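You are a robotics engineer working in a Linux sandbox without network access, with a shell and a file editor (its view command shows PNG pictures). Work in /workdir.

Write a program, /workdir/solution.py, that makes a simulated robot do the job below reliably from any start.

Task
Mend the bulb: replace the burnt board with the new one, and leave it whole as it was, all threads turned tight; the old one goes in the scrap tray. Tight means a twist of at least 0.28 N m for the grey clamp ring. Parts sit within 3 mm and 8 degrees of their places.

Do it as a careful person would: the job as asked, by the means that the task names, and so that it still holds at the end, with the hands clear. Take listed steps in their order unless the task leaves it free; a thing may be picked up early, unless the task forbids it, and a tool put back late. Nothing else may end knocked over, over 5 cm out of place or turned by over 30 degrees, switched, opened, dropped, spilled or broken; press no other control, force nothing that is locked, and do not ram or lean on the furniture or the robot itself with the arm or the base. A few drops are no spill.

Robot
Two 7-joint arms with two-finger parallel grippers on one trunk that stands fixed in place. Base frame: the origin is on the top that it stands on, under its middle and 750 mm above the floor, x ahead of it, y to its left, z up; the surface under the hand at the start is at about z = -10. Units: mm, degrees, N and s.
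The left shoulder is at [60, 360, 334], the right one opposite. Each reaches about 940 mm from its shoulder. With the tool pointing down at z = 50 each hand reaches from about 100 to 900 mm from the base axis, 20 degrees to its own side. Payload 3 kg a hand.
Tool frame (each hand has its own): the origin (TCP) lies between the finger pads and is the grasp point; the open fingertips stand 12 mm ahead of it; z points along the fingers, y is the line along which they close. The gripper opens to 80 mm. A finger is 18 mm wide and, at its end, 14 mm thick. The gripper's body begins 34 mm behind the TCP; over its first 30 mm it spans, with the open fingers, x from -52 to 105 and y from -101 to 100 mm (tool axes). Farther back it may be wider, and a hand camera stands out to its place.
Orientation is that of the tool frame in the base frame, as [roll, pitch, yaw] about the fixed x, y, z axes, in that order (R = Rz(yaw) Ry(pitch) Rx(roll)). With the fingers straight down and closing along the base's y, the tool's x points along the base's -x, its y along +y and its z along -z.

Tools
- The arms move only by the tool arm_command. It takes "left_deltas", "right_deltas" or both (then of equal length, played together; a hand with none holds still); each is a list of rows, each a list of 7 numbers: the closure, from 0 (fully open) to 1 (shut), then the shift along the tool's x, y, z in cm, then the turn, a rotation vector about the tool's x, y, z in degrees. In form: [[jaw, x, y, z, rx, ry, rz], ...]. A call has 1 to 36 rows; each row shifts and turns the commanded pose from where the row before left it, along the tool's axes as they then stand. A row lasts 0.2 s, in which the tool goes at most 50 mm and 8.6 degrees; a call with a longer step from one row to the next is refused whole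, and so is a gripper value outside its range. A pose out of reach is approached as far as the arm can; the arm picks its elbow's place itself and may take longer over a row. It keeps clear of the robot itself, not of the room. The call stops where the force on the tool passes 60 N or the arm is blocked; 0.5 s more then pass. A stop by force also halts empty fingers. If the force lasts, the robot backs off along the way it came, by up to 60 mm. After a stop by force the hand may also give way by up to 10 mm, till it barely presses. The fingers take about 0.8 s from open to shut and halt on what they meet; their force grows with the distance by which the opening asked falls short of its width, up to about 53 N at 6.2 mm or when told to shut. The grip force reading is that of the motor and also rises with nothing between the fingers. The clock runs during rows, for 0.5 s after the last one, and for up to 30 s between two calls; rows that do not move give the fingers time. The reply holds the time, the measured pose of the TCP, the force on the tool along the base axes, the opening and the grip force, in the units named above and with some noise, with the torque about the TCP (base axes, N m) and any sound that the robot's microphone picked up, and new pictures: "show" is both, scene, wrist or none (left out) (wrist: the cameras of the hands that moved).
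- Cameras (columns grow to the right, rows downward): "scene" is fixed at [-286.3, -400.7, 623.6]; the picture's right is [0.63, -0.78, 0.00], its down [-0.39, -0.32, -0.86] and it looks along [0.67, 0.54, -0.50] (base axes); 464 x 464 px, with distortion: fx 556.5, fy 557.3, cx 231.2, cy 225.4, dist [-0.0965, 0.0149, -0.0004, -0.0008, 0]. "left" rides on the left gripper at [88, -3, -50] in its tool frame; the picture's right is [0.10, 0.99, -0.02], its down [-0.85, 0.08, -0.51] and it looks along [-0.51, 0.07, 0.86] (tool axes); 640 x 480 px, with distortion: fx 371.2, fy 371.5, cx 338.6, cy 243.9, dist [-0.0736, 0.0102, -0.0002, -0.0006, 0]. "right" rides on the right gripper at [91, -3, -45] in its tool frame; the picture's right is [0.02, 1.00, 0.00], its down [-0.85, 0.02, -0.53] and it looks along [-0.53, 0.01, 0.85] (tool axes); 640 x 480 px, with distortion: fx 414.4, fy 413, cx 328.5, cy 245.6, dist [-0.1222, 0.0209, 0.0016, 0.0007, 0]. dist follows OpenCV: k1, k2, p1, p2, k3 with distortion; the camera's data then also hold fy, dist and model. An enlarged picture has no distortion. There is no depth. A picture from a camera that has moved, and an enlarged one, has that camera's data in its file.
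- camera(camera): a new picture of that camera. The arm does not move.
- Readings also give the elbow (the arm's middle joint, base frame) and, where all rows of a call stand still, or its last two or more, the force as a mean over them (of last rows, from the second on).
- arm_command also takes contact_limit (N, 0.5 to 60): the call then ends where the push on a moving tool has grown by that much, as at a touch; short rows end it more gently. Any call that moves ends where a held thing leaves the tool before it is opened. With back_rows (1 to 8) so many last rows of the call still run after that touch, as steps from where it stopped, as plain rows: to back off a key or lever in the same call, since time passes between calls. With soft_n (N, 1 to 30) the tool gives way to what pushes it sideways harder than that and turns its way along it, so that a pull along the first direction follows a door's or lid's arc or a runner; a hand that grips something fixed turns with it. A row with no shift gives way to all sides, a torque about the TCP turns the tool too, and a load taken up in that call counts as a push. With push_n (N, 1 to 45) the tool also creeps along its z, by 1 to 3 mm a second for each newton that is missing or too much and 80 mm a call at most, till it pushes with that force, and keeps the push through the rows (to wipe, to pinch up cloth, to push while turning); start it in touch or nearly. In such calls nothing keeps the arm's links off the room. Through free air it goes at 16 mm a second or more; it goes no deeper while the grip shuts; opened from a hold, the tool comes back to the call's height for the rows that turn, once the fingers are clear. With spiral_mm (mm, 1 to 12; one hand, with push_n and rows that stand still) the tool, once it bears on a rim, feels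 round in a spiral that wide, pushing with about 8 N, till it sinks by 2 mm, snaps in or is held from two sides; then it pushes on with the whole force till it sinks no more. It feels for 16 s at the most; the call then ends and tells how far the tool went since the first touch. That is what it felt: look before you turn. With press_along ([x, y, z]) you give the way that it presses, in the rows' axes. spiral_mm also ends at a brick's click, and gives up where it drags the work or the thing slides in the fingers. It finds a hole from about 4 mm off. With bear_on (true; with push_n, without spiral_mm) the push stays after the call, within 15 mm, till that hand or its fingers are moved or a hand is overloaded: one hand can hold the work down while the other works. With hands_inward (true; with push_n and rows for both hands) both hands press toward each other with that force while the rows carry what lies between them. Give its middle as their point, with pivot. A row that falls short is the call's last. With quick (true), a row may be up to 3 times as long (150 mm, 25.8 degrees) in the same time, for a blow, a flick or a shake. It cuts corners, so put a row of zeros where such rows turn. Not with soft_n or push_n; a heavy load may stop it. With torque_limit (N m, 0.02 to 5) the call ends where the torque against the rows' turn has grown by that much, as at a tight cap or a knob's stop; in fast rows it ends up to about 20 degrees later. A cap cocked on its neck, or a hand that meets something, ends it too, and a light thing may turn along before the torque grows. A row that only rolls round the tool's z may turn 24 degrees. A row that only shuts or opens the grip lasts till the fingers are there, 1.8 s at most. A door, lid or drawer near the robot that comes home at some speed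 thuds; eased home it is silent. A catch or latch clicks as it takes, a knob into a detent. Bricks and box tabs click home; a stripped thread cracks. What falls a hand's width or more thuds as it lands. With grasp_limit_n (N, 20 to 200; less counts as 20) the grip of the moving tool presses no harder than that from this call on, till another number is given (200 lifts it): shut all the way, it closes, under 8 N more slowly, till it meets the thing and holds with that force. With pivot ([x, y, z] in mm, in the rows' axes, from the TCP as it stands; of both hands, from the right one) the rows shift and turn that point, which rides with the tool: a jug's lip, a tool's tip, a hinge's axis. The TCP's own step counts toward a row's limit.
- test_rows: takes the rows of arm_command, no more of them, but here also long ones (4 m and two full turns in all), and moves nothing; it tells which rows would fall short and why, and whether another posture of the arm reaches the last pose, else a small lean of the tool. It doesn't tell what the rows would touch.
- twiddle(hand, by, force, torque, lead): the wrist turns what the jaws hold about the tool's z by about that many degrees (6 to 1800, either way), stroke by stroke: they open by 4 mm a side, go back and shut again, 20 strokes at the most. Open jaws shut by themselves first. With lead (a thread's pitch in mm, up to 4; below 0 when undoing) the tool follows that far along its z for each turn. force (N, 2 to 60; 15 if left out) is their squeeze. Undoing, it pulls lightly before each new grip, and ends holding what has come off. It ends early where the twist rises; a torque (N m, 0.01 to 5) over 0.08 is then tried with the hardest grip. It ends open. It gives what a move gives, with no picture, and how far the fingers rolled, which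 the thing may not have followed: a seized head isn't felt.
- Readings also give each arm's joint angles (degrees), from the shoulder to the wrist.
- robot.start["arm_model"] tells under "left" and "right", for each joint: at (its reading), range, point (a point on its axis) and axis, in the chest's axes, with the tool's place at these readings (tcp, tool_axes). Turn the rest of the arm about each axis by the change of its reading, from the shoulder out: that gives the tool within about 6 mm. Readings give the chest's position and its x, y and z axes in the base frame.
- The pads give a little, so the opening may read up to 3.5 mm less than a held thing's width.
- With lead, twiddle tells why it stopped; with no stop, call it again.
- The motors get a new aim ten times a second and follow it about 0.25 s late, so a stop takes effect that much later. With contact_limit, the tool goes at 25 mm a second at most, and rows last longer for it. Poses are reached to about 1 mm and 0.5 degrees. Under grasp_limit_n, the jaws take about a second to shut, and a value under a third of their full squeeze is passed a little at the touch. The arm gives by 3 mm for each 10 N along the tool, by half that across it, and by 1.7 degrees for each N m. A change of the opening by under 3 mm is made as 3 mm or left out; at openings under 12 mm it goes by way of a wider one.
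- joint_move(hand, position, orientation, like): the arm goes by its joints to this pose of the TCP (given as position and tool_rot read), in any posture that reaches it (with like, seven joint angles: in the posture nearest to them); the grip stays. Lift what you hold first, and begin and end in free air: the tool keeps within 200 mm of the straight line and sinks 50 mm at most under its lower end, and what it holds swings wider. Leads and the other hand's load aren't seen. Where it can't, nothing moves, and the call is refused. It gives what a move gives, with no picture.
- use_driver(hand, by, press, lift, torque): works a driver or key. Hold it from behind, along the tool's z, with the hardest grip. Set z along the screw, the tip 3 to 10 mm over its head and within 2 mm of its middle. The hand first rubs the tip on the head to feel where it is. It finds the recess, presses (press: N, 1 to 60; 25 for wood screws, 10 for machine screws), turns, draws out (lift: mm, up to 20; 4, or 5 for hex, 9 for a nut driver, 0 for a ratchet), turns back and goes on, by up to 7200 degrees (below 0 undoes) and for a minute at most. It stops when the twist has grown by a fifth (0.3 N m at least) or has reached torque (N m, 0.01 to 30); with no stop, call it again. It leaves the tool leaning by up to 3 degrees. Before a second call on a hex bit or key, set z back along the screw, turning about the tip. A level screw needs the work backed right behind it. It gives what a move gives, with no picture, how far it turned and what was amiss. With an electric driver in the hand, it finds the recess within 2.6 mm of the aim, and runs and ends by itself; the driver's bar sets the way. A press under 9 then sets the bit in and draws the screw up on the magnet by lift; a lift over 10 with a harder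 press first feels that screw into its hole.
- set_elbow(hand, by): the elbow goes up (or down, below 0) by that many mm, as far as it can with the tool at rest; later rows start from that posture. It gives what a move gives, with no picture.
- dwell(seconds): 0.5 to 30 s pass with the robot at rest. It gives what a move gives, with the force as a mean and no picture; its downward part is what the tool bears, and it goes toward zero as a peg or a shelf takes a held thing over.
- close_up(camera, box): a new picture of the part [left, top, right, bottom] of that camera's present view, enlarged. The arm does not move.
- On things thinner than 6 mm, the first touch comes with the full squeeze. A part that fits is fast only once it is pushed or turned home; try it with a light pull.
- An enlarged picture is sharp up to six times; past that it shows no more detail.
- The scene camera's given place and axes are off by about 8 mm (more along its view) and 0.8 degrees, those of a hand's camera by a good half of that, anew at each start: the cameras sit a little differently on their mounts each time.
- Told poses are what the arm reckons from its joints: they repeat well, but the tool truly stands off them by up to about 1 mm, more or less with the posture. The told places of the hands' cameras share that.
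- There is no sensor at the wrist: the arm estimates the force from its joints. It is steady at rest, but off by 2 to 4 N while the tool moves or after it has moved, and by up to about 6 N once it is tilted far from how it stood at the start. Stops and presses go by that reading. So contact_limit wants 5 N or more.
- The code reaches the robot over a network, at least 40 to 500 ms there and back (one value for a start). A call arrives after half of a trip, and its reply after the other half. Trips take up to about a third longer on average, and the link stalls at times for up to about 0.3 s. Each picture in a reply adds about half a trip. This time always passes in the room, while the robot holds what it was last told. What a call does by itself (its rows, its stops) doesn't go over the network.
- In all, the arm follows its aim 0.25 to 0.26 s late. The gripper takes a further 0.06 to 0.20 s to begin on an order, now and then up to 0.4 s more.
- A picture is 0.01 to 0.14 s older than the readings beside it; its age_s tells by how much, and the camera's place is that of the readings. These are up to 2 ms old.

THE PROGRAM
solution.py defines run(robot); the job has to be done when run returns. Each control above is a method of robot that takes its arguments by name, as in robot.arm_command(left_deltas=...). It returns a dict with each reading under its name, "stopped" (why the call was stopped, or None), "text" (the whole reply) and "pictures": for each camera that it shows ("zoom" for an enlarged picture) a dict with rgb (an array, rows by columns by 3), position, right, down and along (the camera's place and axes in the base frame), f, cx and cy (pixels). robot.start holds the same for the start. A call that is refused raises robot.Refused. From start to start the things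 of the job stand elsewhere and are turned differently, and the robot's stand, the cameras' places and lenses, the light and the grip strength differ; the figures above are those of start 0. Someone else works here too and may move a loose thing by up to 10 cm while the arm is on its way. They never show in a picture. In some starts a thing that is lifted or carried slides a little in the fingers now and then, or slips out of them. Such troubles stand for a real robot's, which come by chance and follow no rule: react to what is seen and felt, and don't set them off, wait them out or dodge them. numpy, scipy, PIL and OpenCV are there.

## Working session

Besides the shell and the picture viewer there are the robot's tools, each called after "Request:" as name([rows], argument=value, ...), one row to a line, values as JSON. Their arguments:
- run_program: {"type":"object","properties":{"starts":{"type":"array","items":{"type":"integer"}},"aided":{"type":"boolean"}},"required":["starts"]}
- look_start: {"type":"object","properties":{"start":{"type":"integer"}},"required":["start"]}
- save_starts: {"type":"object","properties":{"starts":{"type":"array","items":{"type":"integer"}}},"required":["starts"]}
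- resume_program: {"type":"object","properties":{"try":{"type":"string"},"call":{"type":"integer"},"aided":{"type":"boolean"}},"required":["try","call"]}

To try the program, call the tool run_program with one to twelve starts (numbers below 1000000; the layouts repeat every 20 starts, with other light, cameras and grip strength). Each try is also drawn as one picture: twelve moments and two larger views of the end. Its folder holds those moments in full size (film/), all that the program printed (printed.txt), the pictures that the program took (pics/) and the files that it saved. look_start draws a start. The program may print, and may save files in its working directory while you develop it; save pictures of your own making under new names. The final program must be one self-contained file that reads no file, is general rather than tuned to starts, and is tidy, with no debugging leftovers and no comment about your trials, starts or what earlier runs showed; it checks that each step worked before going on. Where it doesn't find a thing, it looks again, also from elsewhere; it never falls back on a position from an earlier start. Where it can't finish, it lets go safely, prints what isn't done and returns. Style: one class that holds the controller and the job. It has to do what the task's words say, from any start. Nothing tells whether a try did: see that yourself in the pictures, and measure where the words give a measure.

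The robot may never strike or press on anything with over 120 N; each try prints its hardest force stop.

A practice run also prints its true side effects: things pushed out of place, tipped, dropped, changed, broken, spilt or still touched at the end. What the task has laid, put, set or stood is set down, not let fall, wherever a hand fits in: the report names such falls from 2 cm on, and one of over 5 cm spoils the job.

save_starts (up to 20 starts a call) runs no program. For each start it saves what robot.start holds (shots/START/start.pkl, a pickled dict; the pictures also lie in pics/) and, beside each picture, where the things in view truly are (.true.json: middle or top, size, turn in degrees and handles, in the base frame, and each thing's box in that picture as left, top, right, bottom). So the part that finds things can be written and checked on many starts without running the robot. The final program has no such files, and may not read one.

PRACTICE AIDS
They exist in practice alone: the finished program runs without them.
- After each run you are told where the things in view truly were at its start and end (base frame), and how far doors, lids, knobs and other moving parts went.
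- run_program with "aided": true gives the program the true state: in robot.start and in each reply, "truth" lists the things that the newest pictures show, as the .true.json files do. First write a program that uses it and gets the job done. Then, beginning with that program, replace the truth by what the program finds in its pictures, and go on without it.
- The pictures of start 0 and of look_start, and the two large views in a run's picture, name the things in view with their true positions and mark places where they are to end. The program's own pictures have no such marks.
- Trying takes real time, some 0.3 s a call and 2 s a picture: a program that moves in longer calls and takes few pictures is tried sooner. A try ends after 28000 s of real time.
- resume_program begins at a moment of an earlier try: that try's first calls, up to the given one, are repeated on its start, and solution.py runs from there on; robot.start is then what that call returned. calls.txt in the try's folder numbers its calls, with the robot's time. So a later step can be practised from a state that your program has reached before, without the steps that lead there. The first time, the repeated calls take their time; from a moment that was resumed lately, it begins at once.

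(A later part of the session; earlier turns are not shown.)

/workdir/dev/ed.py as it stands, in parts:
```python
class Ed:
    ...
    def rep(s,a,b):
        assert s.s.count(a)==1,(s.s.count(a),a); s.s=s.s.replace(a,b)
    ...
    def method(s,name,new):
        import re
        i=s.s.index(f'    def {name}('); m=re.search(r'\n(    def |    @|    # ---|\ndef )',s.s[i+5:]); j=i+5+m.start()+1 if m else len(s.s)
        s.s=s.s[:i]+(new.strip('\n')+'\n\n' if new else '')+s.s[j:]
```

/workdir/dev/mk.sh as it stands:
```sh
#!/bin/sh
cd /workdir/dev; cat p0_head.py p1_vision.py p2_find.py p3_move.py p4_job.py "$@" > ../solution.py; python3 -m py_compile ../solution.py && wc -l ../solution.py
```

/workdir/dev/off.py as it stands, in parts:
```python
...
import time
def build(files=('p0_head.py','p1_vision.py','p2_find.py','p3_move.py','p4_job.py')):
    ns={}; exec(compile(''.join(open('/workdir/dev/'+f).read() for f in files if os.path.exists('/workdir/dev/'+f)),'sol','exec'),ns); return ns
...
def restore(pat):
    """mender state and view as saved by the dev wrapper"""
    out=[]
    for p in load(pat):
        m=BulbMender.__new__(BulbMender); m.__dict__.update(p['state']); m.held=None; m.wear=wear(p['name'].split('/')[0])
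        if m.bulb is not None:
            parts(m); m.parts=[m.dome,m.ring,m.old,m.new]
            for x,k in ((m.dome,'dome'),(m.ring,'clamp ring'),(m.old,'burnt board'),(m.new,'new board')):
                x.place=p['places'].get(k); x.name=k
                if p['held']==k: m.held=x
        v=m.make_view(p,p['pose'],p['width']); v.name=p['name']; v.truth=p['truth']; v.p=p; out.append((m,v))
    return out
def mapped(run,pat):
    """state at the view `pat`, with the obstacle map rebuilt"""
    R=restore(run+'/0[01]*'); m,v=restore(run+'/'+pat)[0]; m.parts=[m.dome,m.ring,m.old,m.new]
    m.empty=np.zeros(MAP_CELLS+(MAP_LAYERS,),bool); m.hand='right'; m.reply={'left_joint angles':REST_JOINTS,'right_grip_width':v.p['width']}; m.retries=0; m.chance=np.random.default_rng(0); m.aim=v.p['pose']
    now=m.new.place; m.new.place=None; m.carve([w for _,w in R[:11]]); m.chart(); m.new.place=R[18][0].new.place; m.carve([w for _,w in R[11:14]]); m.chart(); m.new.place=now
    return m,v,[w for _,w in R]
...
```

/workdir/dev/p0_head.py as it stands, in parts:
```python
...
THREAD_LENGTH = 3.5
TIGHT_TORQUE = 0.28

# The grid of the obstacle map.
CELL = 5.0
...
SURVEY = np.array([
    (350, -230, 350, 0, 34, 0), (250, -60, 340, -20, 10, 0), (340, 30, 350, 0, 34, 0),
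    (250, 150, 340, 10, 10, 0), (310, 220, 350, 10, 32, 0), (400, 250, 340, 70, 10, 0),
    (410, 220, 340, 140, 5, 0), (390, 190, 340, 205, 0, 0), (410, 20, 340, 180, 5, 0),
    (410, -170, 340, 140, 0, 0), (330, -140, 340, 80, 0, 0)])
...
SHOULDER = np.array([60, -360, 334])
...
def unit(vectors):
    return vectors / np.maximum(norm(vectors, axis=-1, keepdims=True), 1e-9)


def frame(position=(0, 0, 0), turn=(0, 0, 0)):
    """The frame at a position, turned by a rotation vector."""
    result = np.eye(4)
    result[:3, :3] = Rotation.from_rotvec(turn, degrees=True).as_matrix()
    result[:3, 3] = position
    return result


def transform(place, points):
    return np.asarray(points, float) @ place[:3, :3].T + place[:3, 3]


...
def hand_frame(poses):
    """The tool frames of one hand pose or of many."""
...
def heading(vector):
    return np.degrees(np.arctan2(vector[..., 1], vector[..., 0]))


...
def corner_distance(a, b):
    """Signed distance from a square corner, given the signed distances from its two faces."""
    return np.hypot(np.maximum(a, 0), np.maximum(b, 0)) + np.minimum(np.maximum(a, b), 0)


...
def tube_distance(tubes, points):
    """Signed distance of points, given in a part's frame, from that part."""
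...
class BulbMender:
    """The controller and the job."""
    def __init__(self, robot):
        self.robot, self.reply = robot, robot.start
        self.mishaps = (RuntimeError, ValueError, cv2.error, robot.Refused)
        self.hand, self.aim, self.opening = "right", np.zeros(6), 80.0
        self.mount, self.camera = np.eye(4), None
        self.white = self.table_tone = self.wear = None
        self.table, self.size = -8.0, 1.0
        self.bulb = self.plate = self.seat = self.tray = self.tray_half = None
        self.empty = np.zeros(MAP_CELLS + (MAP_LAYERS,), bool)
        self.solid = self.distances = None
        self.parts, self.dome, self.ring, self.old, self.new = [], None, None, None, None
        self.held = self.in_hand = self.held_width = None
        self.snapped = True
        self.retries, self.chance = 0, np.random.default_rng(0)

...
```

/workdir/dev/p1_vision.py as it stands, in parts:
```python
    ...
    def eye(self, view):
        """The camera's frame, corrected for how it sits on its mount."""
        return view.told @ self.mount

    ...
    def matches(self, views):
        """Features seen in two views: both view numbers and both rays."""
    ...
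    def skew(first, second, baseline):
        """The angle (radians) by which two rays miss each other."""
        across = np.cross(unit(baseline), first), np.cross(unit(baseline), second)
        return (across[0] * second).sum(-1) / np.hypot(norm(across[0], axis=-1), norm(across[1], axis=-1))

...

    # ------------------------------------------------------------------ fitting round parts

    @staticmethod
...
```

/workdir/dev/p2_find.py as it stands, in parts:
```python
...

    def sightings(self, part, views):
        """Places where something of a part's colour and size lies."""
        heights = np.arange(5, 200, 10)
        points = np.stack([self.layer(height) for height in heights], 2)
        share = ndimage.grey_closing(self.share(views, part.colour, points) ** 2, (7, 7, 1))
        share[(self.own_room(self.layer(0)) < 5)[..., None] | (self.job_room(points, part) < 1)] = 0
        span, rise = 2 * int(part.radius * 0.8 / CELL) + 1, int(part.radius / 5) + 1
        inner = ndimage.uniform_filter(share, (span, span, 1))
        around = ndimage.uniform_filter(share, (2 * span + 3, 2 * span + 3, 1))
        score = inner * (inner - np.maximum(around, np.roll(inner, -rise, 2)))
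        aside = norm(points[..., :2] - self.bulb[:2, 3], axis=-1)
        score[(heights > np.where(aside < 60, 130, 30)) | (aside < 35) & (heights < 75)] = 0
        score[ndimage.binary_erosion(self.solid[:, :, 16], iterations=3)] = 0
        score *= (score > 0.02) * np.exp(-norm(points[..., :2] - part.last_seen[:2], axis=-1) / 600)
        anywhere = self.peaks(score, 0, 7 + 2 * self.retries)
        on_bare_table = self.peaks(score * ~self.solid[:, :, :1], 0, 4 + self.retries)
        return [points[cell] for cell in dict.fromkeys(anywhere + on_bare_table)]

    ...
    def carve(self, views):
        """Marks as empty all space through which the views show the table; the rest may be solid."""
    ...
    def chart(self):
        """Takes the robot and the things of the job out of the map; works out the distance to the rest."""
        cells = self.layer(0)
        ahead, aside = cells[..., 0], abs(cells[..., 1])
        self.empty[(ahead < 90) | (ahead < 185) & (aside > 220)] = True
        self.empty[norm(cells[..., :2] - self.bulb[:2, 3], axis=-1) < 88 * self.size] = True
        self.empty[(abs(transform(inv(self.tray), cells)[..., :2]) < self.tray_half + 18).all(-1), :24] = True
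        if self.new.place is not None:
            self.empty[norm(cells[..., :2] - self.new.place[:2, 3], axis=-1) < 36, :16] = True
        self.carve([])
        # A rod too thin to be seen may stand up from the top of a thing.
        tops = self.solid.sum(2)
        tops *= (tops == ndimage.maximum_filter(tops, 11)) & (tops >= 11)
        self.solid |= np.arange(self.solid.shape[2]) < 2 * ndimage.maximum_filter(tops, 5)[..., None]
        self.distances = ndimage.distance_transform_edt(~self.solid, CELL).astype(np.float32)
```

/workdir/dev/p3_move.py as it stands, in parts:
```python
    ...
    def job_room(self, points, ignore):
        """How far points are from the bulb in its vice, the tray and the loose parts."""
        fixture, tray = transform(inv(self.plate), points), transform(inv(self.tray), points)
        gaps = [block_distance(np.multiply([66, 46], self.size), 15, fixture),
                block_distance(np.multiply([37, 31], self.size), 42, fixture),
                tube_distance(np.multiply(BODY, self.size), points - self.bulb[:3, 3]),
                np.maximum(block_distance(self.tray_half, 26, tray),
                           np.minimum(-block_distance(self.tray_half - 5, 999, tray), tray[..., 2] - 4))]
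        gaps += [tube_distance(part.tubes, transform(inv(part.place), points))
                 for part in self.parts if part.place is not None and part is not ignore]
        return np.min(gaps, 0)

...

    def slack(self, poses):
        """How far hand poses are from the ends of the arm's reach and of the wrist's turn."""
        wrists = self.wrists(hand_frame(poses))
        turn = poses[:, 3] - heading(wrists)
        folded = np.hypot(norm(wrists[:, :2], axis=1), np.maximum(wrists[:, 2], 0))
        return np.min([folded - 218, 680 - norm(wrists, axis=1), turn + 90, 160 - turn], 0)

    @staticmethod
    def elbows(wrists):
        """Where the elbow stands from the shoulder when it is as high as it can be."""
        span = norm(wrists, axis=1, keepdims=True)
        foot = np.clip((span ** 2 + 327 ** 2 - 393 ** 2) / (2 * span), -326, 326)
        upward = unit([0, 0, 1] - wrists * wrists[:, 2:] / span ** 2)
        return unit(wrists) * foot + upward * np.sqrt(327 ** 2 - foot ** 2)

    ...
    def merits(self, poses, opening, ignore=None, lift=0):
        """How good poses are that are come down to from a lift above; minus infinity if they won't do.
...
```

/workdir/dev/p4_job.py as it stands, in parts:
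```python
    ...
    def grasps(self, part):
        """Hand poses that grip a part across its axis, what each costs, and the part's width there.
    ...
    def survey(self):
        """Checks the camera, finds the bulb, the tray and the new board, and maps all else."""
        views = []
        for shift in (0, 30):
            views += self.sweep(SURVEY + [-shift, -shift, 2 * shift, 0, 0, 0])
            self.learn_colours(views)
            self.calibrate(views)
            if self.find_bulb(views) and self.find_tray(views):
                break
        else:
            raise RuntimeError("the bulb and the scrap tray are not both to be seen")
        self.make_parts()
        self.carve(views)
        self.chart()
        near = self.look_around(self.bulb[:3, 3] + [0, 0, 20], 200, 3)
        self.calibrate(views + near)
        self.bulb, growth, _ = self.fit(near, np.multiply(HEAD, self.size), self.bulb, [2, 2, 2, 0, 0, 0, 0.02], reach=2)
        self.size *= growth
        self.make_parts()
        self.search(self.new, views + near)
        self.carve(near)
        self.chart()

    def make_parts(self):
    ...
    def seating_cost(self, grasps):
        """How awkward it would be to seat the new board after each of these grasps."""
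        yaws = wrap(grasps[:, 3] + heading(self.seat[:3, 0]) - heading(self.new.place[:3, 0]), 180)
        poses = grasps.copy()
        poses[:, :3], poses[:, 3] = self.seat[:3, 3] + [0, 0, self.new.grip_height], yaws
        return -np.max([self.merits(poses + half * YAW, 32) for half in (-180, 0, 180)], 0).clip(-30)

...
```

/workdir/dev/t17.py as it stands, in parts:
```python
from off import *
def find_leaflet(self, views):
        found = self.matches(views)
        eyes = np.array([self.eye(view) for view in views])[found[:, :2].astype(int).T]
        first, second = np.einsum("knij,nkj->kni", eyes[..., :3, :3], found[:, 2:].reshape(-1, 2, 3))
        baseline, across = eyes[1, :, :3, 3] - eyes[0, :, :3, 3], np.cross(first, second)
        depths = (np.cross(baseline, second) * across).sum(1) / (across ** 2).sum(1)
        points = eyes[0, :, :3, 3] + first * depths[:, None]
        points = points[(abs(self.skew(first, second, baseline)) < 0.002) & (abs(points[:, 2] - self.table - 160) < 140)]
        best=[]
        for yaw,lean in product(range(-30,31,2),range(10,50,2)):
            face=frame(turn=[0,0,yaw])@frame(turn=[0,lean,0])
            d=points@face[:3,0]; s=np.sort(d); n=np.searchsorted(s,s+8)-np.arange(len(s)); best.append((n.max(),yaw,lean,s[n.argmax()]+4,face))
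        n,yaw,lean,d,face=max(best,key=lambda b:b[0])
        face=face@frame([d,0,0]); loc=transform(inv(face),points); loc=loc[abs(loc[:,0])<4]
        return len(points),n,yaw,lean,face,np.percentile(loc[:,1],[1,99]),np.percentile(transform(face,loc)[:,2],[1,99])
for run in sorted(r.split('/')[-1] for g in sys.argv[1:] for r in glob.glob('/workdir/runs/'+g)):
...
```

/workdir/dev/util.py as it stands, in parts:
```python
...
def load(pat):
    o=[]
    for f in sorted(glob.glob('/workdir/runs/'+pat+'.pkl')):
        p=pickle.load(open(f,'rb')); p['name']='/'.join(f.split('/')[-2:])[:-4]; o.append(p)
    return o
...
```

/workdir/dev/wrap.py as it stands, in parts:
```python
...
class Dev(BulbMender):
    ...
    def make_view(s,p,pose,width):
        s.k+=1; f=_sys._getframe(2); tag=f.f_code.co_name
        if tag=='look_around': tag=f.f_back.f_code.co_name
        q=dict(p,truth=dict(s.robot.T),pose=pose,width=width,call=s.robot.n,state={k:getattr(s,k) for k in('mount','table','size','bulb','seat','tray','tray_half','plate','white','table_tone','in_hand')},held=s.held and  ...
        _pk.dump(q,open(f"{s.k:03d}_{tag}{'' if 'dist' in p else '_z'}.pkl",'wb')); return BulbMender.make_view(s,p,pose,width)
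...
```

```bash
cd /workdir/dev; cat t13.py; cat ed.py; (time python3 t13.py full '037_start7[012]' '037_start6[89]') 2>&1 | tail -20
```

```text
from off import *
from multiprocessing import Pool
import re
def job(run):
    f=sorted(glob.glob(f'/workdir/runs/{run}/*fit_new_board.pkl'))[0].split('/')[-1][:-4]
    m,v,_=mapped(run,f); home={p.name:p.place for p in m.parts}
    im=mapim(m); out=[]
    X,Y=np.meshgrid(np.arange(60,541,20),np.arange(-400,521,20),indexing='ij'); P=np.c_[X.ravel(),Y.ravel(),np.full(X.size,m.table)]
    for part in (m.new,m.ring,m.dome):
        here=part.place[:3,3]; d=norm(P[:,:2]-here[:2],axis=1); part.place=None
        free=m.room(P+[0,0,8])>part.radius-6; res=np.full(len(P),-1)
        for i in np.flatnonzero(free&((d<100)|(part is m.ring)&FULL)):
            part.place=frame(P[i]); poses,c,w=m.grasps(part); res[i]=9
            for m.retries in (0,3,5):
                sel=poses[::3] if m.retries==0 else poses
                if np.isfinite(m.merits(sel,min(w+22-2*m.retries,80),part,20+.5*part.height)).any(): res[i]=m.retries; break
        part.place=None; s=free&(d<100)&(d>25)
        out.append(f"{part.name} {here[:2].round()} hard {np.mean(res[s]>0):.2f} none {np.mean(res[s]==9):.2f}")
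        if part is m.ring:
            for p,r in zip(P,res):
                if r>=0: c=((p[:2]-MAP_CORNER)/CELL*4+2).astype(int); cv2.circle(im,(im.shape[1]-1-c[1],im.shape[0]-1-c[0]),4,{0:(0,160,0),3:(0,255,255),5:(0,128,255),9:(255,0,255)}[r],-1)
    cv2.putText(im,run,(5,20),0,.7,(255,255,255),1)
    return run+' '+' | '.join(out),im
FULL=sys.argv[1]=='full'
if __name__=='__main__':
    runs=[r.split('/')[-1] for a in sys.argv[2:] for r in sorted(glob.glob('/workdir/runs/'+a))]; ims=[]
    for l,im in Pool(2).imap(job,runs): print(l); ims.append(im)
    mont(ims,'/workdir/pics/m.png',2,700)
class Ed:
    def __init__(s,f): s.f='/workdir/dev/'+f; s.s=open(s.f).read()
    def __enter__(s): return s
    def __exit__(s,t,*a):
        if t is None: open(s.f,'w').write(s.s)
    def rep(s,a,b):
        assert s.s.count(a)==1,(s.s.count(a),a); s.s=s.s.replace(a,b)
    def between(s,a,b,new):
        i=s.s.index(a); j=s.s.index(b,i); s.s=s.s[:i]+new+s.s[j:]
    def method(s,name,new):
        import re
        i=s.s.index(f'    def {name}('); m=re.search(r'\n(    def |    @|    # ---|\ndef )',s.s[i+5:]); j=i+5+m.start()+1 if m else len(s.s)
        s.s=s.s[:i]+(new.strip('\n')+'\n\n' if new else '')+s.s[j:]
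037_start70 new board [307. 162.] hard 0.00 none 0.00 | clamp ring [220. -20.] hard 0.00 none 0.00 | dome [180. 120.] hard 0.00 none 0.00
037_start71 new board [358. -70.] hard 0.03 none 0.00 | clamp ring [280. 200.] hard 0.00 none 0.00 | dome [160. 141.] hard 0.02 none 0.00
037_start72 new board [215.  12.] hard 0.07 none 0.00 | clamp ring [240. 240.] hard 0.03 none 0.00 | dome [ 320. -160.] hard 0.00 none 0.00
037_start68 new board [275.  35.] hard 0.00 none 0.00 | clamp ring [359. -80.] hard 0.00 none 0.00 | dome [180. 120.] hard 0.00 none 0.00
037_start69 new board [ 342. -104.] hard 0.00 none 0.00 | clamp ring [159. 100.] hard 0.00 none 0.00 | dome [180. -40.] hard 0.00 none 0.00

real	1m20.396s
user	2m14.931s
sys	0m2.010s
```

```bash
cd /workdir/dev; cp ../pics/m.png ../pics/m_before.png; python3 - <<'E'
from ed import Ed
with Ed('p0_head.py') as e:
    e.rep("TIGHT_TORQUE = 0.28\n","TIGHT_TORQUE = 0.28\nLEAFLET_LEAN = 30\n")
    e.rep("        self.bulb = self.plate = self.seat = self.tray = self.tray_half = None\n","        self.bulb = self.plate = self.seat = None\n        self.tray = self.tray_half = self.leaflet = self.leaflet_half = None\n")
with Ed('p1_vision.py') as e:
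    e.rep('''    # ------------------------------------------------------------------ fitting round parts
''','''    def feature_points(self, views):
        """Where the matched features lie."""
        found = self.matches(views)
        eyes = np.array([self.eye(view) for view in views])[found[:, :2].astype(int).T]
        first, second = np.einsum("knij,nkj->kni", eyes[..., :3, :3], found[:, 2:].reshape(-1, 2, 3))
        baseline, across = eyes[1, :, :3, 3] - eyes[0, :, :3, 3], np.cross(first, second)
        depths = (np.cross(baseline, second) * across).sum(1) / (across ** 2).sum(1)
        return (eyes[0, :, :3, 3] + first * depths[:, None])[abs(self.skew(first, second, baseline)) < 0.002]

    # ------------------------------------------------------------------ fitting round parts
''')
with Ed('p2_find.py') as e:
    e.rep('''    def sightings(self, part, views):''','''    def find_leaflet(self, views):
        """The leaning leaflet: sets its half width and its frame, at the middle of its foot with x into its face."""
        points, most = self.feature_points(views), 60
        points = points[abs(points[:, 2] - self.table - 160) < 140]
        for yaw in range(-30, 31) if len(points) > most else ():
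            face = frame([0, 0, self.table], [0, 0, yaw]) @ frame(turn=[0, LEAFLET_LEAN, 0])
            depths, sides, _ = transform(inv(face), points).T
            depth = np.median(depths)
            sides = sides[abs(depths - depth) < 3]
            if len(sides) > most:
                most, ends = len(sides), np.percentile(sides, [1, 99])
                self.leaflet = face @ frame([depth, ends.mean(), depth * np.tan(np.radians(LEAFLET_LEAN))])
                self.leaflet_half = np.ptp(ends) / 2 + 20

    def sightings(self, part, views):''')
    e.rep('''        if self.new.place is not None:
            self.empty[''','''        if self.leaflet is not None:
            depths, sides, _ = np.moveaxis(transform(inv(self.leaflet), cells), -1, 0)
            self.empty[(depths > -15) & (abs(sides) < self.leaflet_half)] = True
        if self.new.place is not None:
            self.empty[''')
with Ed('p3_move.py') as e:
    e.rep("the bulb in its vice, the tray and the loose parts","the bulb in its vice, the tray, the leaflet and the loose parts")
    e.rep('''        gaps += [tube_distance(part.tubes, transform(inv(part.place), points))
''','''        if self.leaflet is not None:
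            leaflet = transform(inv(self.leaflet), points)
            gaps.append(corner_distance(-leaflet[..., 0] - 2, abs(leaflet[..., 1]) - self.leaflet_half))
        gaps += [tube_distance(part.tubes, transform(inv(part.place), points))
''')
    e.method('slack','''
    def slack(self, poses):
        """How far hand poses are from the ends of the arm's reach, of the wrist's turn and of its bend.

        A wrist that is bent beyond straight flips over, and the arm is then not where it is planned to be.
        """
        tools = hand_frame(poses)
        wrists = self.wrists(tools)
        turn = poses[:, 3] - heading(wrists)
        folded = np.hypot(norm(wrists[:, :2], axis=1), np.maximum(wrists[:, 2], 0))
        forearms, left = unit(wrists - self.elbows(wrists)), unit(np.cross(wrists, tools[:, :3, 2]))
        bend = np.degrees(np.arcsin((np.cross(forearms, tools[:, :3, 2]) * left).sum(1)))
        return np.min([folded - 218, 680 - norm(wrists, axis=1), turn + 90, 160 - turn, 1.5 * (bend - 5)], 0)
''')
with Ed('p4_job.py') as e:
    e.rep('''        self.make_parts()
        self.carve(views)
''','''        self.find_leaflet(views)
        self.make_parts()
        self.carve(views)
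''')
    e.rep("finds the bulb, the tray and the new board, and maps all else","finds the things of the job and maps all else")
with Ed('wrap.py') as e:
    e.rep("'tray','tray_half',","'tray','tray_half','leaflet','leaflet_half',")
with Ed('off.py') as e:
    e.rep("m.__dict__.update(p['state']);","m.leaflet=None; m.__dict__.update(p['state']);")
    e.rep("now=m.new.place;","m.find_leaflet([w for _,w in R[:11]]); now=m.new.place;")
E
python3 - <<'E'
from off import *
D=pickle.load(open('/tmp/D.pk','rb')); P=np.array([d[3] for d in D]); m=BulbMender.__new__(BulbMender)
T=hand_frame(P); W=m.wrists(T); E=m.elbows(W); ax=T[:,:3,2]
fl=T[:,:3,3]-207*ax-SHOULDER; out=unit(fl-W); f=unit(W-E)
bend=np.degrees(np.arctan2((f*out).sum(1),(f*ax).sum(1)))
b2=np.degrees(np.arcsin((np.cross(f,ax)*unit(np.cross(W,ax))).sum(1)))
print(abs(bend-b2)[bend<90].max(), b2[bend>90].min(), m.slack(SURVEY.astype(float)))
E
(time python3 t13.py full '037_start7[012]' '037_start6[89]') 2>&1 | tail -20; python3 -c "
import cv2,numpy as np
a,b=cv2.imread('/workdir/pics/m_before.png'),cv2.imread('/workdir/pics/m.png'); h=a.shape[0]//3*2
cv2.imwrite('/workdir/pics/m.png',np.vstack([a[:h//2],b[:h//2],a[h//2:h],b[h//2:h]]))"
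```

```text
23.77366580720456 41.04685463134183 [ 75.75  19.79  48.9   34.32  27.43  -5.15  50.25  14.04  29.14  48.5  107.57]
037_start70 new board [307. 162.] hard 0.00 none 0.00 | clamp ring [220. -20.] hard 0.00 none 0.00 | dome [180. 120.] hard 0.00 none 0.00
037_start71 new board [358. -70.] hard 0.03 none 0.00 | clamp ring [280. 200.] hard 0.00 none 0.00 | dome [160. 141.] hard 0.02 none 0.00
037_start72 new board [215.  12.] hard 0.02 none 0.00 | clamp ring [240. 240.] hard 0.00 none 0.00 | dome [ 320. -160.] hard 0.07 none 0.00
037_start68 new board [275.  35.] hard 0.00 none 0.00 | clamp ring [359. -80.] hard 0.00 none 0.00 | dome [180. 120.] hard 0.00 none 0.00
037_start69 new board [ 342. -104.] hard 0.00 none 0.00 | clamp ring [159. 100.] hard 0.00 none 0.00 | dome [180. -40.] hard 0.00 none 0.00

real	1m16.883s
user	2m9.224s
sys	0m2.373s
```

View /workdir/pics/m.png

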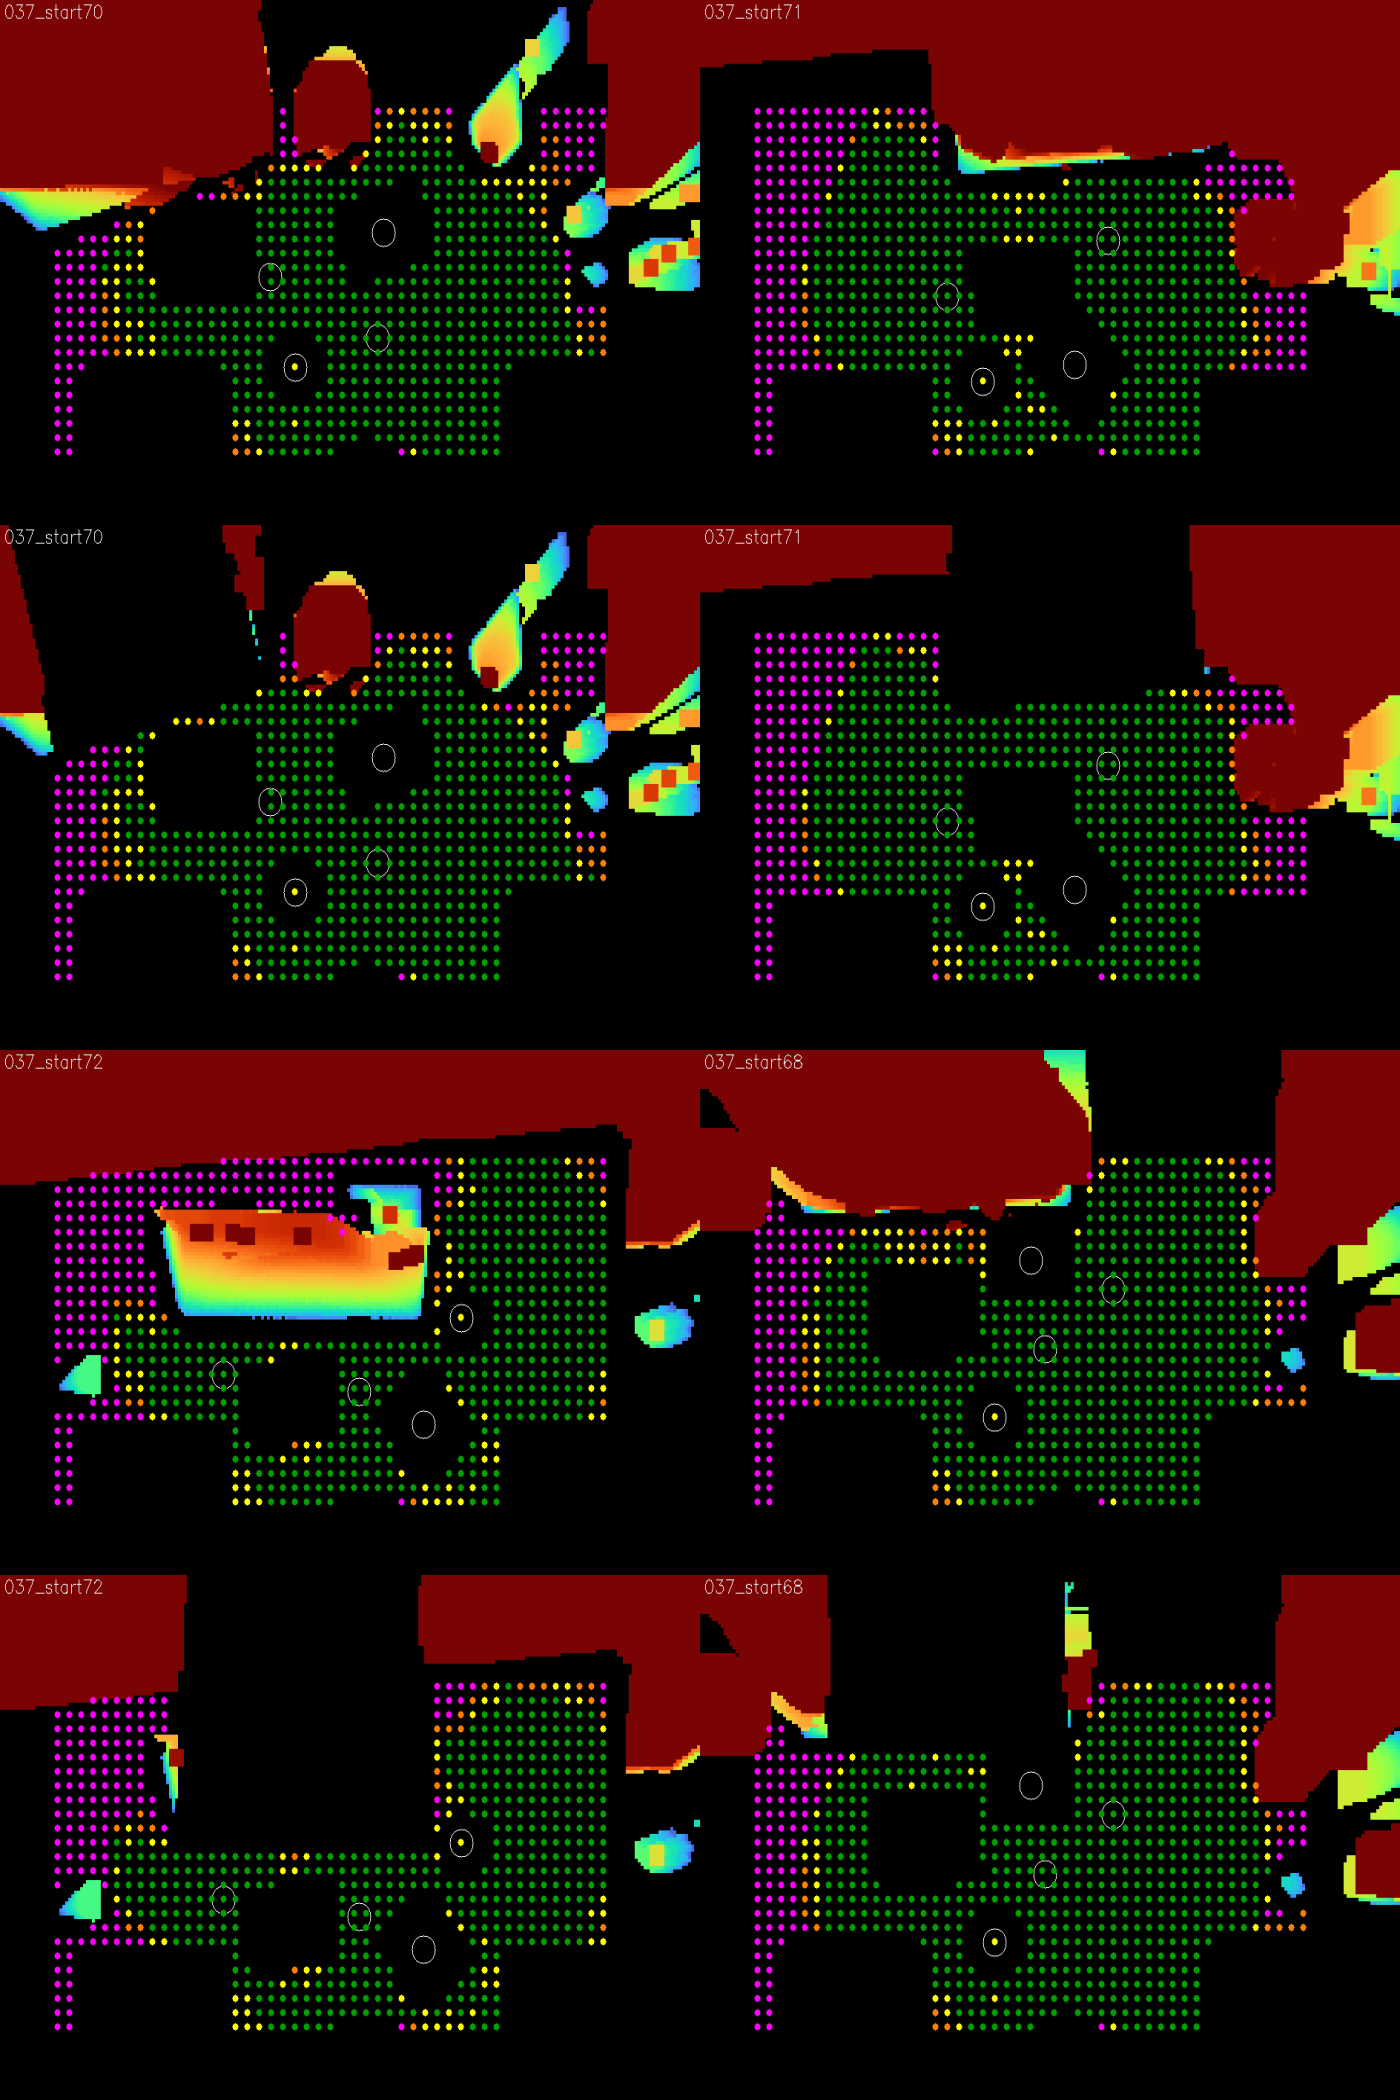

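```bash
cd /workdir/dev; cat t11.py; cat t2.py | head -40; ./mk.sh wrap.py; cat > t16.py <<'E'
from off import *
m,v,vs=mapped('037_start71','039*'); part=m.new
poses,c,w=m.grasps(part); me=m.merits(poses,34,part,30)-c-m.seating_cost(poses)
print(np.isfinite(me).sum(),poses[np.argsort(-me)[:4]].round(),np.sort(-me)[:4])
E
python3 t16.py
```

```text
from off import *
from multiprocessing import Pool
import itertools
KEY={'new board':'new board','clamp ring':'clamp ring','dome':'dome','burnt board':'burnt board'}
def groups(run):
    fs=sorted(os.path.basename(f)[:-4] for f in glob.glob(f'/workdir/runs/{run}/*.pkl'))[14:]; out=[]; seen={}
    for tag,g in itertools.groupby(fs,lambda f:f[4:]):
        g=list(g)
        if tag in('locate','sweep') and seen.get(tag,0)<1: out.append((run,g)); seen[tag]=seen.get(tag,0)+1
    return out
def job(a):
    run,g=a
    m,v,_=mapped(run,g[-1]); vs=[restore(run+'/'+f)[0][1] for f in g]
    part=[p for p in m.parts if p.place is None][0]; T=tr(vs[-1],part.name); part.last_seen=np.array(T['centre'])+[30,30,0]; t=time.time(); o=[]
    for s in m.sightings(part,vs)+[m.bulb[:3,3]+[0,0,20]]:
        p,q=m.recognise(part,vs,s); d=norm(transform(p,part.middle)[:2]-T['centre'][:2]); o.append(('[%.2f]' if d<10 else '(%.2f)' if norm(s[:2]-T['centre'][:2])<25 else '%.2f')%q)
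    return f"{run} {g[0]} {part.name} {T['centre']} t{T['tilt']} "+' '.join(o)+' %.0fs'%(time.time()-t)
if __name__=='__main__':
    J=sum([groups(r.split('/')[-1]) for a in sys.argv[1:] for r in sorted(glob.glob('/workdir/runs/'+a))],[])
    for l in Pool(os.cpu_count()).imap(job,J): print(l)
from off import *
from multiprocessing import Pool
def job(a):
    run,pat,key=a
    R=restore(run+'/*'); first=[v for _,v in R[:11]]
    import fnmatch
    sel=[(m,v) for m,v in R if any(fnmatch.fnmatch(v.name.split('/')[1],p) for p in pat.split())]
    m=[a for a,_ in R[14:] if a.bulb is not None and a.tray is not None][0]; m.empty=np.zeros(MAP_CELLS+(MAP_LAYERS,),bool); m.hand='right'; m.reply={'left_joint angles':REST_JOINTS}; m.new.place=None
    m.carve(first); m.chart()
    vs=[v for _,v in sel]; part={'new':m.new,'ring':m.ring,'dome':m.dome,'burnt':m.old}[key]
    T=tr(vs[-1],{'new':'new board','ring':'clamp ring','dome':'dome','burnt':'burnt board'}[key]); t=time.time(); o=[]
    for s in m.sightings(part,vs)+[m.bulb[:3,3]+[0,0,20]]:
        p,q=m.recognise(part,vs,s); d=norm(transform(p,part.middle)[:2]-T['centre'][:2]); o.append(('[%.2f]' if d<8 else '%.2f')%q)
    return f'{run} {pat} {key} '+' '.join(o)+' %.0fs'%(time.time()-t)
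if __name__=='__main__':
    runs=sorted(r.split('/')[-1] for r in glob.glob('/workdir/runs/02[56]*') if not r.endswith(('020_start1','020_start0')))+['019_start2']
    J=[(r,'00* 01[0-4]*','new') for r in runs]+[('025_start13',p,k) for p in('03[3-5]*','04[2-9]* 05[0-2]*') for k in('ring','dome','burnt','new')]+[('025_start15','03[3-5]*','ring'),('025_start14','02[0-2]*','ring'),('025_start16','039* 04*','ring'),('025_start16','039* 04*','dome'),('025_start16','039* 04*','burnt')]
    J+=[('026_start46',p,'ring') for p in('03[6-8]*','039* 04[01]*','04[2-9]* 05[0-2]*','05[3-5]*','05[6-8]*')]
    for l in Pool(os.cpu_count()).imap(job,J): print(l)
1580 ../solution.py
100 [[423. -62.  15. -10.   0.   0.]
 [423. -62.  15.   0.   0.   0.]
 [423. -62.  15.  10.   0.   0.]
 [423. -62.  15.  20.   0.   0.]] [-72.06 -72.01 -71.97 -71.96]
```

Request:
run_program(starts=[71,73,74,75,76,77,79,80,81,82,83,84], aided=true)

```text
start 71: the program ran to its end; ended at 527 s after 300 calls; force stops 0; side effects: none; picture: runs/038_start71/film.png
truly, at the start (base frame, mm): new board middle [358.0, -70.0, 3.0], turned 74.0 degrees; white bulb dome middle [292.0, 78.0, 96.0], turned -87.0 degrees; scrap tray top [182.0, -15.0, -3.0], turned -130.0 degrees; frosted plastic cup middle [549.0, -348.0, 56.0], turned 170.0 degrees; leaflet middle [568.0, -22.0, 124.0], turned -85.0 degrees; spray bottle middle [351.0, -362.0, 128.0], turned -100.0 degrees
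truly, at the end (base frame, mm): white bulb dome middle [292.0, 78.0, 96.0], turned -88.0 degrees; burnt board middle [184.0, -15.0, 7.0], turned -67.0 degrees; scrap tray top [183.0, -14.0, -3.0], turned -130.0 degrees; leaflet middle [568.0, -22.0, 124.0], turned -85.0 degrees; scrap tray middle [183.0, -14.0, 5.0], turned -130.0 degrees
OK real 638 s

start 73: the program ran to its end; ended at 598 s after 329 calls; force stops 0; side effects: none; picture: runs/038_start73/film.png
truly, at the start (base frame, mm): new board middle [136.0, 31.0, 8.0], turned 91.0 degrees; white bulb dome middle [279.0, 129.0, 100.0], turned -88.0 degrees; scrap tray top [290.0, -54.0, 2.0], turned 162.0 degrees; spray bottle middle [516.0, -152.0, 133.0], turned -140.0 degrees; leaflet middle [446.0, 241.0, 121.0], turned -88.0 degrees; scrap tray middle [290.0, -54.0, 11.0], turned 162.0 degrees
truly, at the end (base frame, mm): white bulb dome middle [279.0, 129.0, 100.0], turned -90.0 degrees; burnt board middle [291.0, -54.0, 12.0], turned -79.0 degrees; scrap tray top [290.0, -54.0, 2.0], turned 162.0 degrees; scrap tray middle [290.0, -54.0, 11.0], turned 162.0 degrees; spray bottle middle [516.0, -152.0, 133.0], turned -140.0 degrees; leaflet middle [446.0, 241.0, 121.0], turned -88.0 degrees
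OK real 715 s

start 74: the program ran to its end; ended at 464 s after 279 calls; force stops 0; side effects: none; picture: runs/038_start74/film.png
truly, at the start (base frame, mm): new board middle [257.0, -37.0, 2.0], turned 28.0 degrees; white bulb dome middle [233.0, 158.0, 93.0], turned -92.0 degrees; scrap tray top [121.0, -10.0, -4.0], turned -166.0 degrees; leaflet middle [485.0, 121.0, 118.0], turned -89.0 degrees
truly, at the end (base frame, mm): white bulb dome middle [233.0, 158.0, 93.0], turned -92.0 degrees; burnt board middle [121.0, -10.0, 6.0], turned 17.0 degrees; scrap tray top [121.0, -10.0, -4.0], turned -166.0 degrees; leaflet middle [485.0, 121.0, 118.0], turned -89.0 degrees; scrap tray middle [121.0, -10.0, 4.0], turned -166.0 degrees
OK real 604 s

start 75: the program ran to its end; ended at 527 s after 304 calls; force stops 0; side effects: none; picture: runs/038_start75/film.png
truly, at the start (base frame, mm): new board middle [185.0, 50.0, 2.0], turned -121.0 degrees; white bulb dome middle [314.0, 143.0, 102.0], turned -86.0 degrees; scrap tray top [405.0, 21.0, -6.0], turned -96.0 degrees; spray bottle middle [588.0, -208.0, 125.0], turned 151.0 degrees; leaflet middle [575.0, 181.0, 124.0], turned -87.0 degrees; copper armature middle [358.0, 289.0, 46.0], turned 149.0 degrees; scrap tray middle [405.0, 21.0, 2.0], turned -96.0 degrees
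truly, at the end (base frame, mm): white bulb dome middle [314.0, 143.0, 102.0], turned -86.0 degrees; burnt board middle [406.0, 21.0, 5.0], turned -89.0 degrees; scrap tray top [405.0, 21.0, -6.0], turned -96.0 degrees; scrap tray middle [405.0, 21.0, 2.0], turned -96.0 degrees; leaflet middle [575.0, 181.0, 124.0], turned -87.0 degrees; copper armature middle [358.0, 289.0, 46.0], turned 149.0 degrees; spray bottle middle [588.0, -208.0, 125.0], turned 151.0 degrees
OK real 679 s

start 76: the program ran to its end; ended at 682 s after 311 calls; force stops 0; side effects: none; picture: runs/038_start76/film.png
truly, at the start (base frame, mm): new board middle [350.0, -62.0, 6.0], turned 2.0 degrees; white bulb dome middle [233.0, 148.0, 102.0], turned -90.0 degrees; scrap tray top [182.0, -143.0, -1.0], turned 17.0 degrees; leaflet middle [395.0, 194.0, 118.0], turned -96.0 degrees
truly, at the end (base frame, mm): white bulb dome middle [233.0, 148.0, 102.0], turned -89.0 degrees; burnt board middle [182.0, -140.0, 10.0], turned -29.0 degrees; scrap tray top [182.0, -143.0, -1.0], turned 17.0 degrees; leaflet middle [395.0, 194.0, 118.0], turned -96.0 degrees; scrap tray middle [182.0, -143.0, 7.0], turned 17.0 degrees
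OK real 737 s

start 77: the program ran to its end; ended at 551 s after 314 calls; force stops 0; side effects: none; picture: runs/038_start77/film.png
truly, at the start (base frame, mm): new board middle [267.0, 104.0, 9.0], turned 14.0 degrees; white bulb dome middle [331.0, 192.0, 99.0], turned -95.0 degrees; scrap tray top [330.0, -80.0, 4.0], turned -106.0 degrees; leaflet middle [562.0, 241.0, 139.0], turned -102.0 degrees; frosted plastic cup middle [515.0, -262.0, 62.0], turned -45.0 degrees; copper armature middle [369.0, 347.0, 50.0], turned -100.0 degrees; scrap tray middle [330.0, -80.0, 12.0], turned -106.0 degrees
truly, at the end (base frame, mm): white bulb dome middle [331.0, 192.0, 99.0], turned -94.0 degrees; burnt board middle [332.0, -79.0, 14.0], turned -66.0 degrees; scrap tray top [330.0, -80.0, 4.0], turned -106.0 degrees; scrap tray middle [330.0, -80.0, 12.0], turned -106.0 degrees; leaflet middle [562.0, 241.0, 139.0], turned -102.0 degrees; frosted plastic cup middle [515.0, -262.0, 62.0], turned -45.0 degrees
OK real 719 s

start 79: the program ran to its end; ended at 608 s after 344 calls; force stops 0; side effects: none; picture: runs/038_start79/film.png
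truly, at the start (base frame, mm): new board middle [204.0, -117.0, 4.0], turned -104.0 degrees; white bulb dome middle [326.0, 74.0, 100.0], turned -86.0 degrees; scrap tray top [394.0, -65.0, -3.0], turned -75.0 degrees; spray bottle middle [629.0, -252.0, 128.0], turned 35.0 degrees; leaflet middle [575.0, 142.0, 135.0], turned -85.0 degrees
truly, at the end (base frame, mm): white bulb dome middle [326.0, 74.0, 100.0], turned -85.0 degrees; burnt board middle [394.0, -65.0, 8.0], turned -83.0 degrees; scrap tray top [394.0, -65.0, -3.0], turned -75.0 degrees; scrap tray middle [394.0, -65.0, 5.0], turned -75.0 degrees; leaflet middle [575.0, 142.0, 135.0], turned -85.0 degrees
OK real 711 s

start 80: the program ran to its end; ended at 565 s after 307 calls; force stops 0; side effects: none; picture: runs/038_start80/film.png
truly, at the start (base frame, mm): new board middle [219.0, -33.0, 1.0], turned -15.0 degrees; white bulb dome middle [348.0, 76.0, 99.0], turned -89.0 degrees; scrap tray top [368.0, -128.0, -6.0], turned -81.0 degrees; leaflet middle [561.0, 184.0, 123.0], turned -98.0 degrees; frosted plastic cup middle [396.0, -324.0, 53.0], turned 87.0 degrees; spray bottle middle [339.0, 275.0, 125.0], turned 62.0 degrees; scrap tray middle [368.0, -128.0, 3.0], turned -81.0 degrees
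truly, at the end (base frame, mm): white bulb dome middle [348.0, 76.0, 99.0], turned -88.0 degrees; burnt board middle [369.0, -128.0, 5.0], turned -84.0 degrees; scrap tray top [368.0, -128.0, -6.0], turned -81.0 degrees; spray bottle middle [339.0, 275.0, 125.0], turned 62.0 degrees; leaflet middle [561.0, 184.0, 123.0], turned -98.0 degrees; scrap tray middle [368.0, -128.0, 3.0], turned -81.0 degrees
OK real 678 s

start 81: the program ran to its end; ended at 553 s after 313 calls; force stops 0; side effects: none; picture: runs/038_start81/film.png
truly, at the start (base frame, mm): new board middle [156.0, 207.0, 7.0], turned 146.0 degrees; white bulb dome middle [281.0, 245.0, 101.0], turned -86.0 degrees; scrap tray top [285.0, -19.0, 1.0], turned 67.0 degrees; leaflet middle [465.0, 175.0, 131.0], turned -89.0 degrees; frosted plastic cup middle [429.0, 591.0, 59.0], turned -133.0 degrees; copper armature middle [570.0, -179.0, 53.0], turned 89.0 degrees; scrap tray middle [285.0, -19.0, 9.0], turned 67.0 degrees
truly, at the end (base frame, mm): white bulb dome middle [281.0, 245.0, 101.0], turned -88.0 degrees; burnt board middle [286.0, -17.0, 11.0], turned -86.0 degrees; scrap tray top [285.0, -19.0, 1.0], turned 67.0 degrees; leaflet middle [465.0, 175.0, 131.0], turned -89.0 degrees; scrap tray middle [285.0, -19.0, 9.0], turned 67.0 degrees; copper armature middle [570.0, -179.0, 53.0], turned 89.0 degrees
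OK real 694 s

start 82: the program ran to its end; ended at 517 s after 297 calls; force stops 0; side effects: bulb ring was turned back after it was tightened; picture: runs/038_start82/film.png
truly, at the start (base frame, mm): new board middle [279.0, -21.0, 9.0], turned 95.0 degrees; white bulb dome middle [373.0, 116.0, 104.0], turned -88.0 degrees; scrap tray top [359.0, -54.0, 3.0], turned 91.0 degrees; leaflet middle [545.0, 39.0, 124.0], turned -92.0 degrees; spray bottle middle [685.0, -376.0, 134.0], turned -139.0 degrees; scrap tray middle [359.0, -54.0, 11.0], turned 91.0 degrees
truly, at the end (base frame, mm): white bulb dome middle [373.0, 116.0, 104.0], turned -65.0 degrees; burnt board middle [361.0, -51.0, 13.0], turned -108.0 degrees; scrap tray top [359.0, -54.0, 3.0], turned 91.0 degrees; leaflet middle [545.0, 39.0, 124.0], turned -92.0 degrees; scrap tray middle [359.0, -54.0, 11.0], turned 91.0 degrees
OK real 641 s

start 83: the program ran to its end; ended at 441 s after 279 calls; force stops 0; side effects: none; picture: runs/038_start83/film.png
truly, at the start (base frame, mm): new board middle [363.0, -131.0, 8.0], turned 66.0 degrees; white bulb dome middle [342.0, 142.0, 97.0], turned -96.0 degrees; scrap tray top [355.0, -24.0, 2.0], turned -93.0 degrees; leaflet middle [615.0, 197.0, 131.0], turned -99.0 degrees; spray bottle middle [520.0, 572.0, 133.0], turned -67.0 degrees
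truly, at the end (base frame, mm): white bulb dome middle [342.0, 142.0, 97.0], turned -94.0 degrees; burnt board middle [356.0, -23.0, 12.0], turned -96.0 degrees; scrap tray top [355.0, -24.0, 2.0], turned -93.0 degrees; scrap tray middle [355.0, -24.0, 10.0], turned -93.0 degrees; leaflet middle [615.0, 197.0, 131.0], turned -99.0 degrees
OK real 588 s

start 84: the program ran to its end; ended at 612 s after 313 calls; force stops 0; side effects: none; picture: runs/038_start84/film.png
truly, at the start (base frame, mm): new board middle [135.0, 184.0, 10.0], turned 162.0 degrees; white bulb dome middle [214.0, 138.0, 106.0], turned -93.0 degrees; scrap tray top [158.0, -46.0, 3.0], turned -131.0 degrees; leaflet middle [432.0, 144.0, 135.0], turned -80.0 degrees; frosted plastic cup middle [358.0, 568.0, 62.0], turned 117.0 degrees
truly, at the end (base frame, mm): white bulb dome middle [214.0, 138.0, 106.0], turned -92.0 degrees; burnt board middle [157.0, -46.0, 14.0], turned 27.0 degrees; scrap tray top [158.0, -46.0, 3.0], turned -131.0 degrees; leaflet middle [432.0, 144.0, 135.0], turned -80.0 degrees; scrap tray middle [158.0, -46.0, 12.0], turned -131.0 degrees
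OK real 707 s
```

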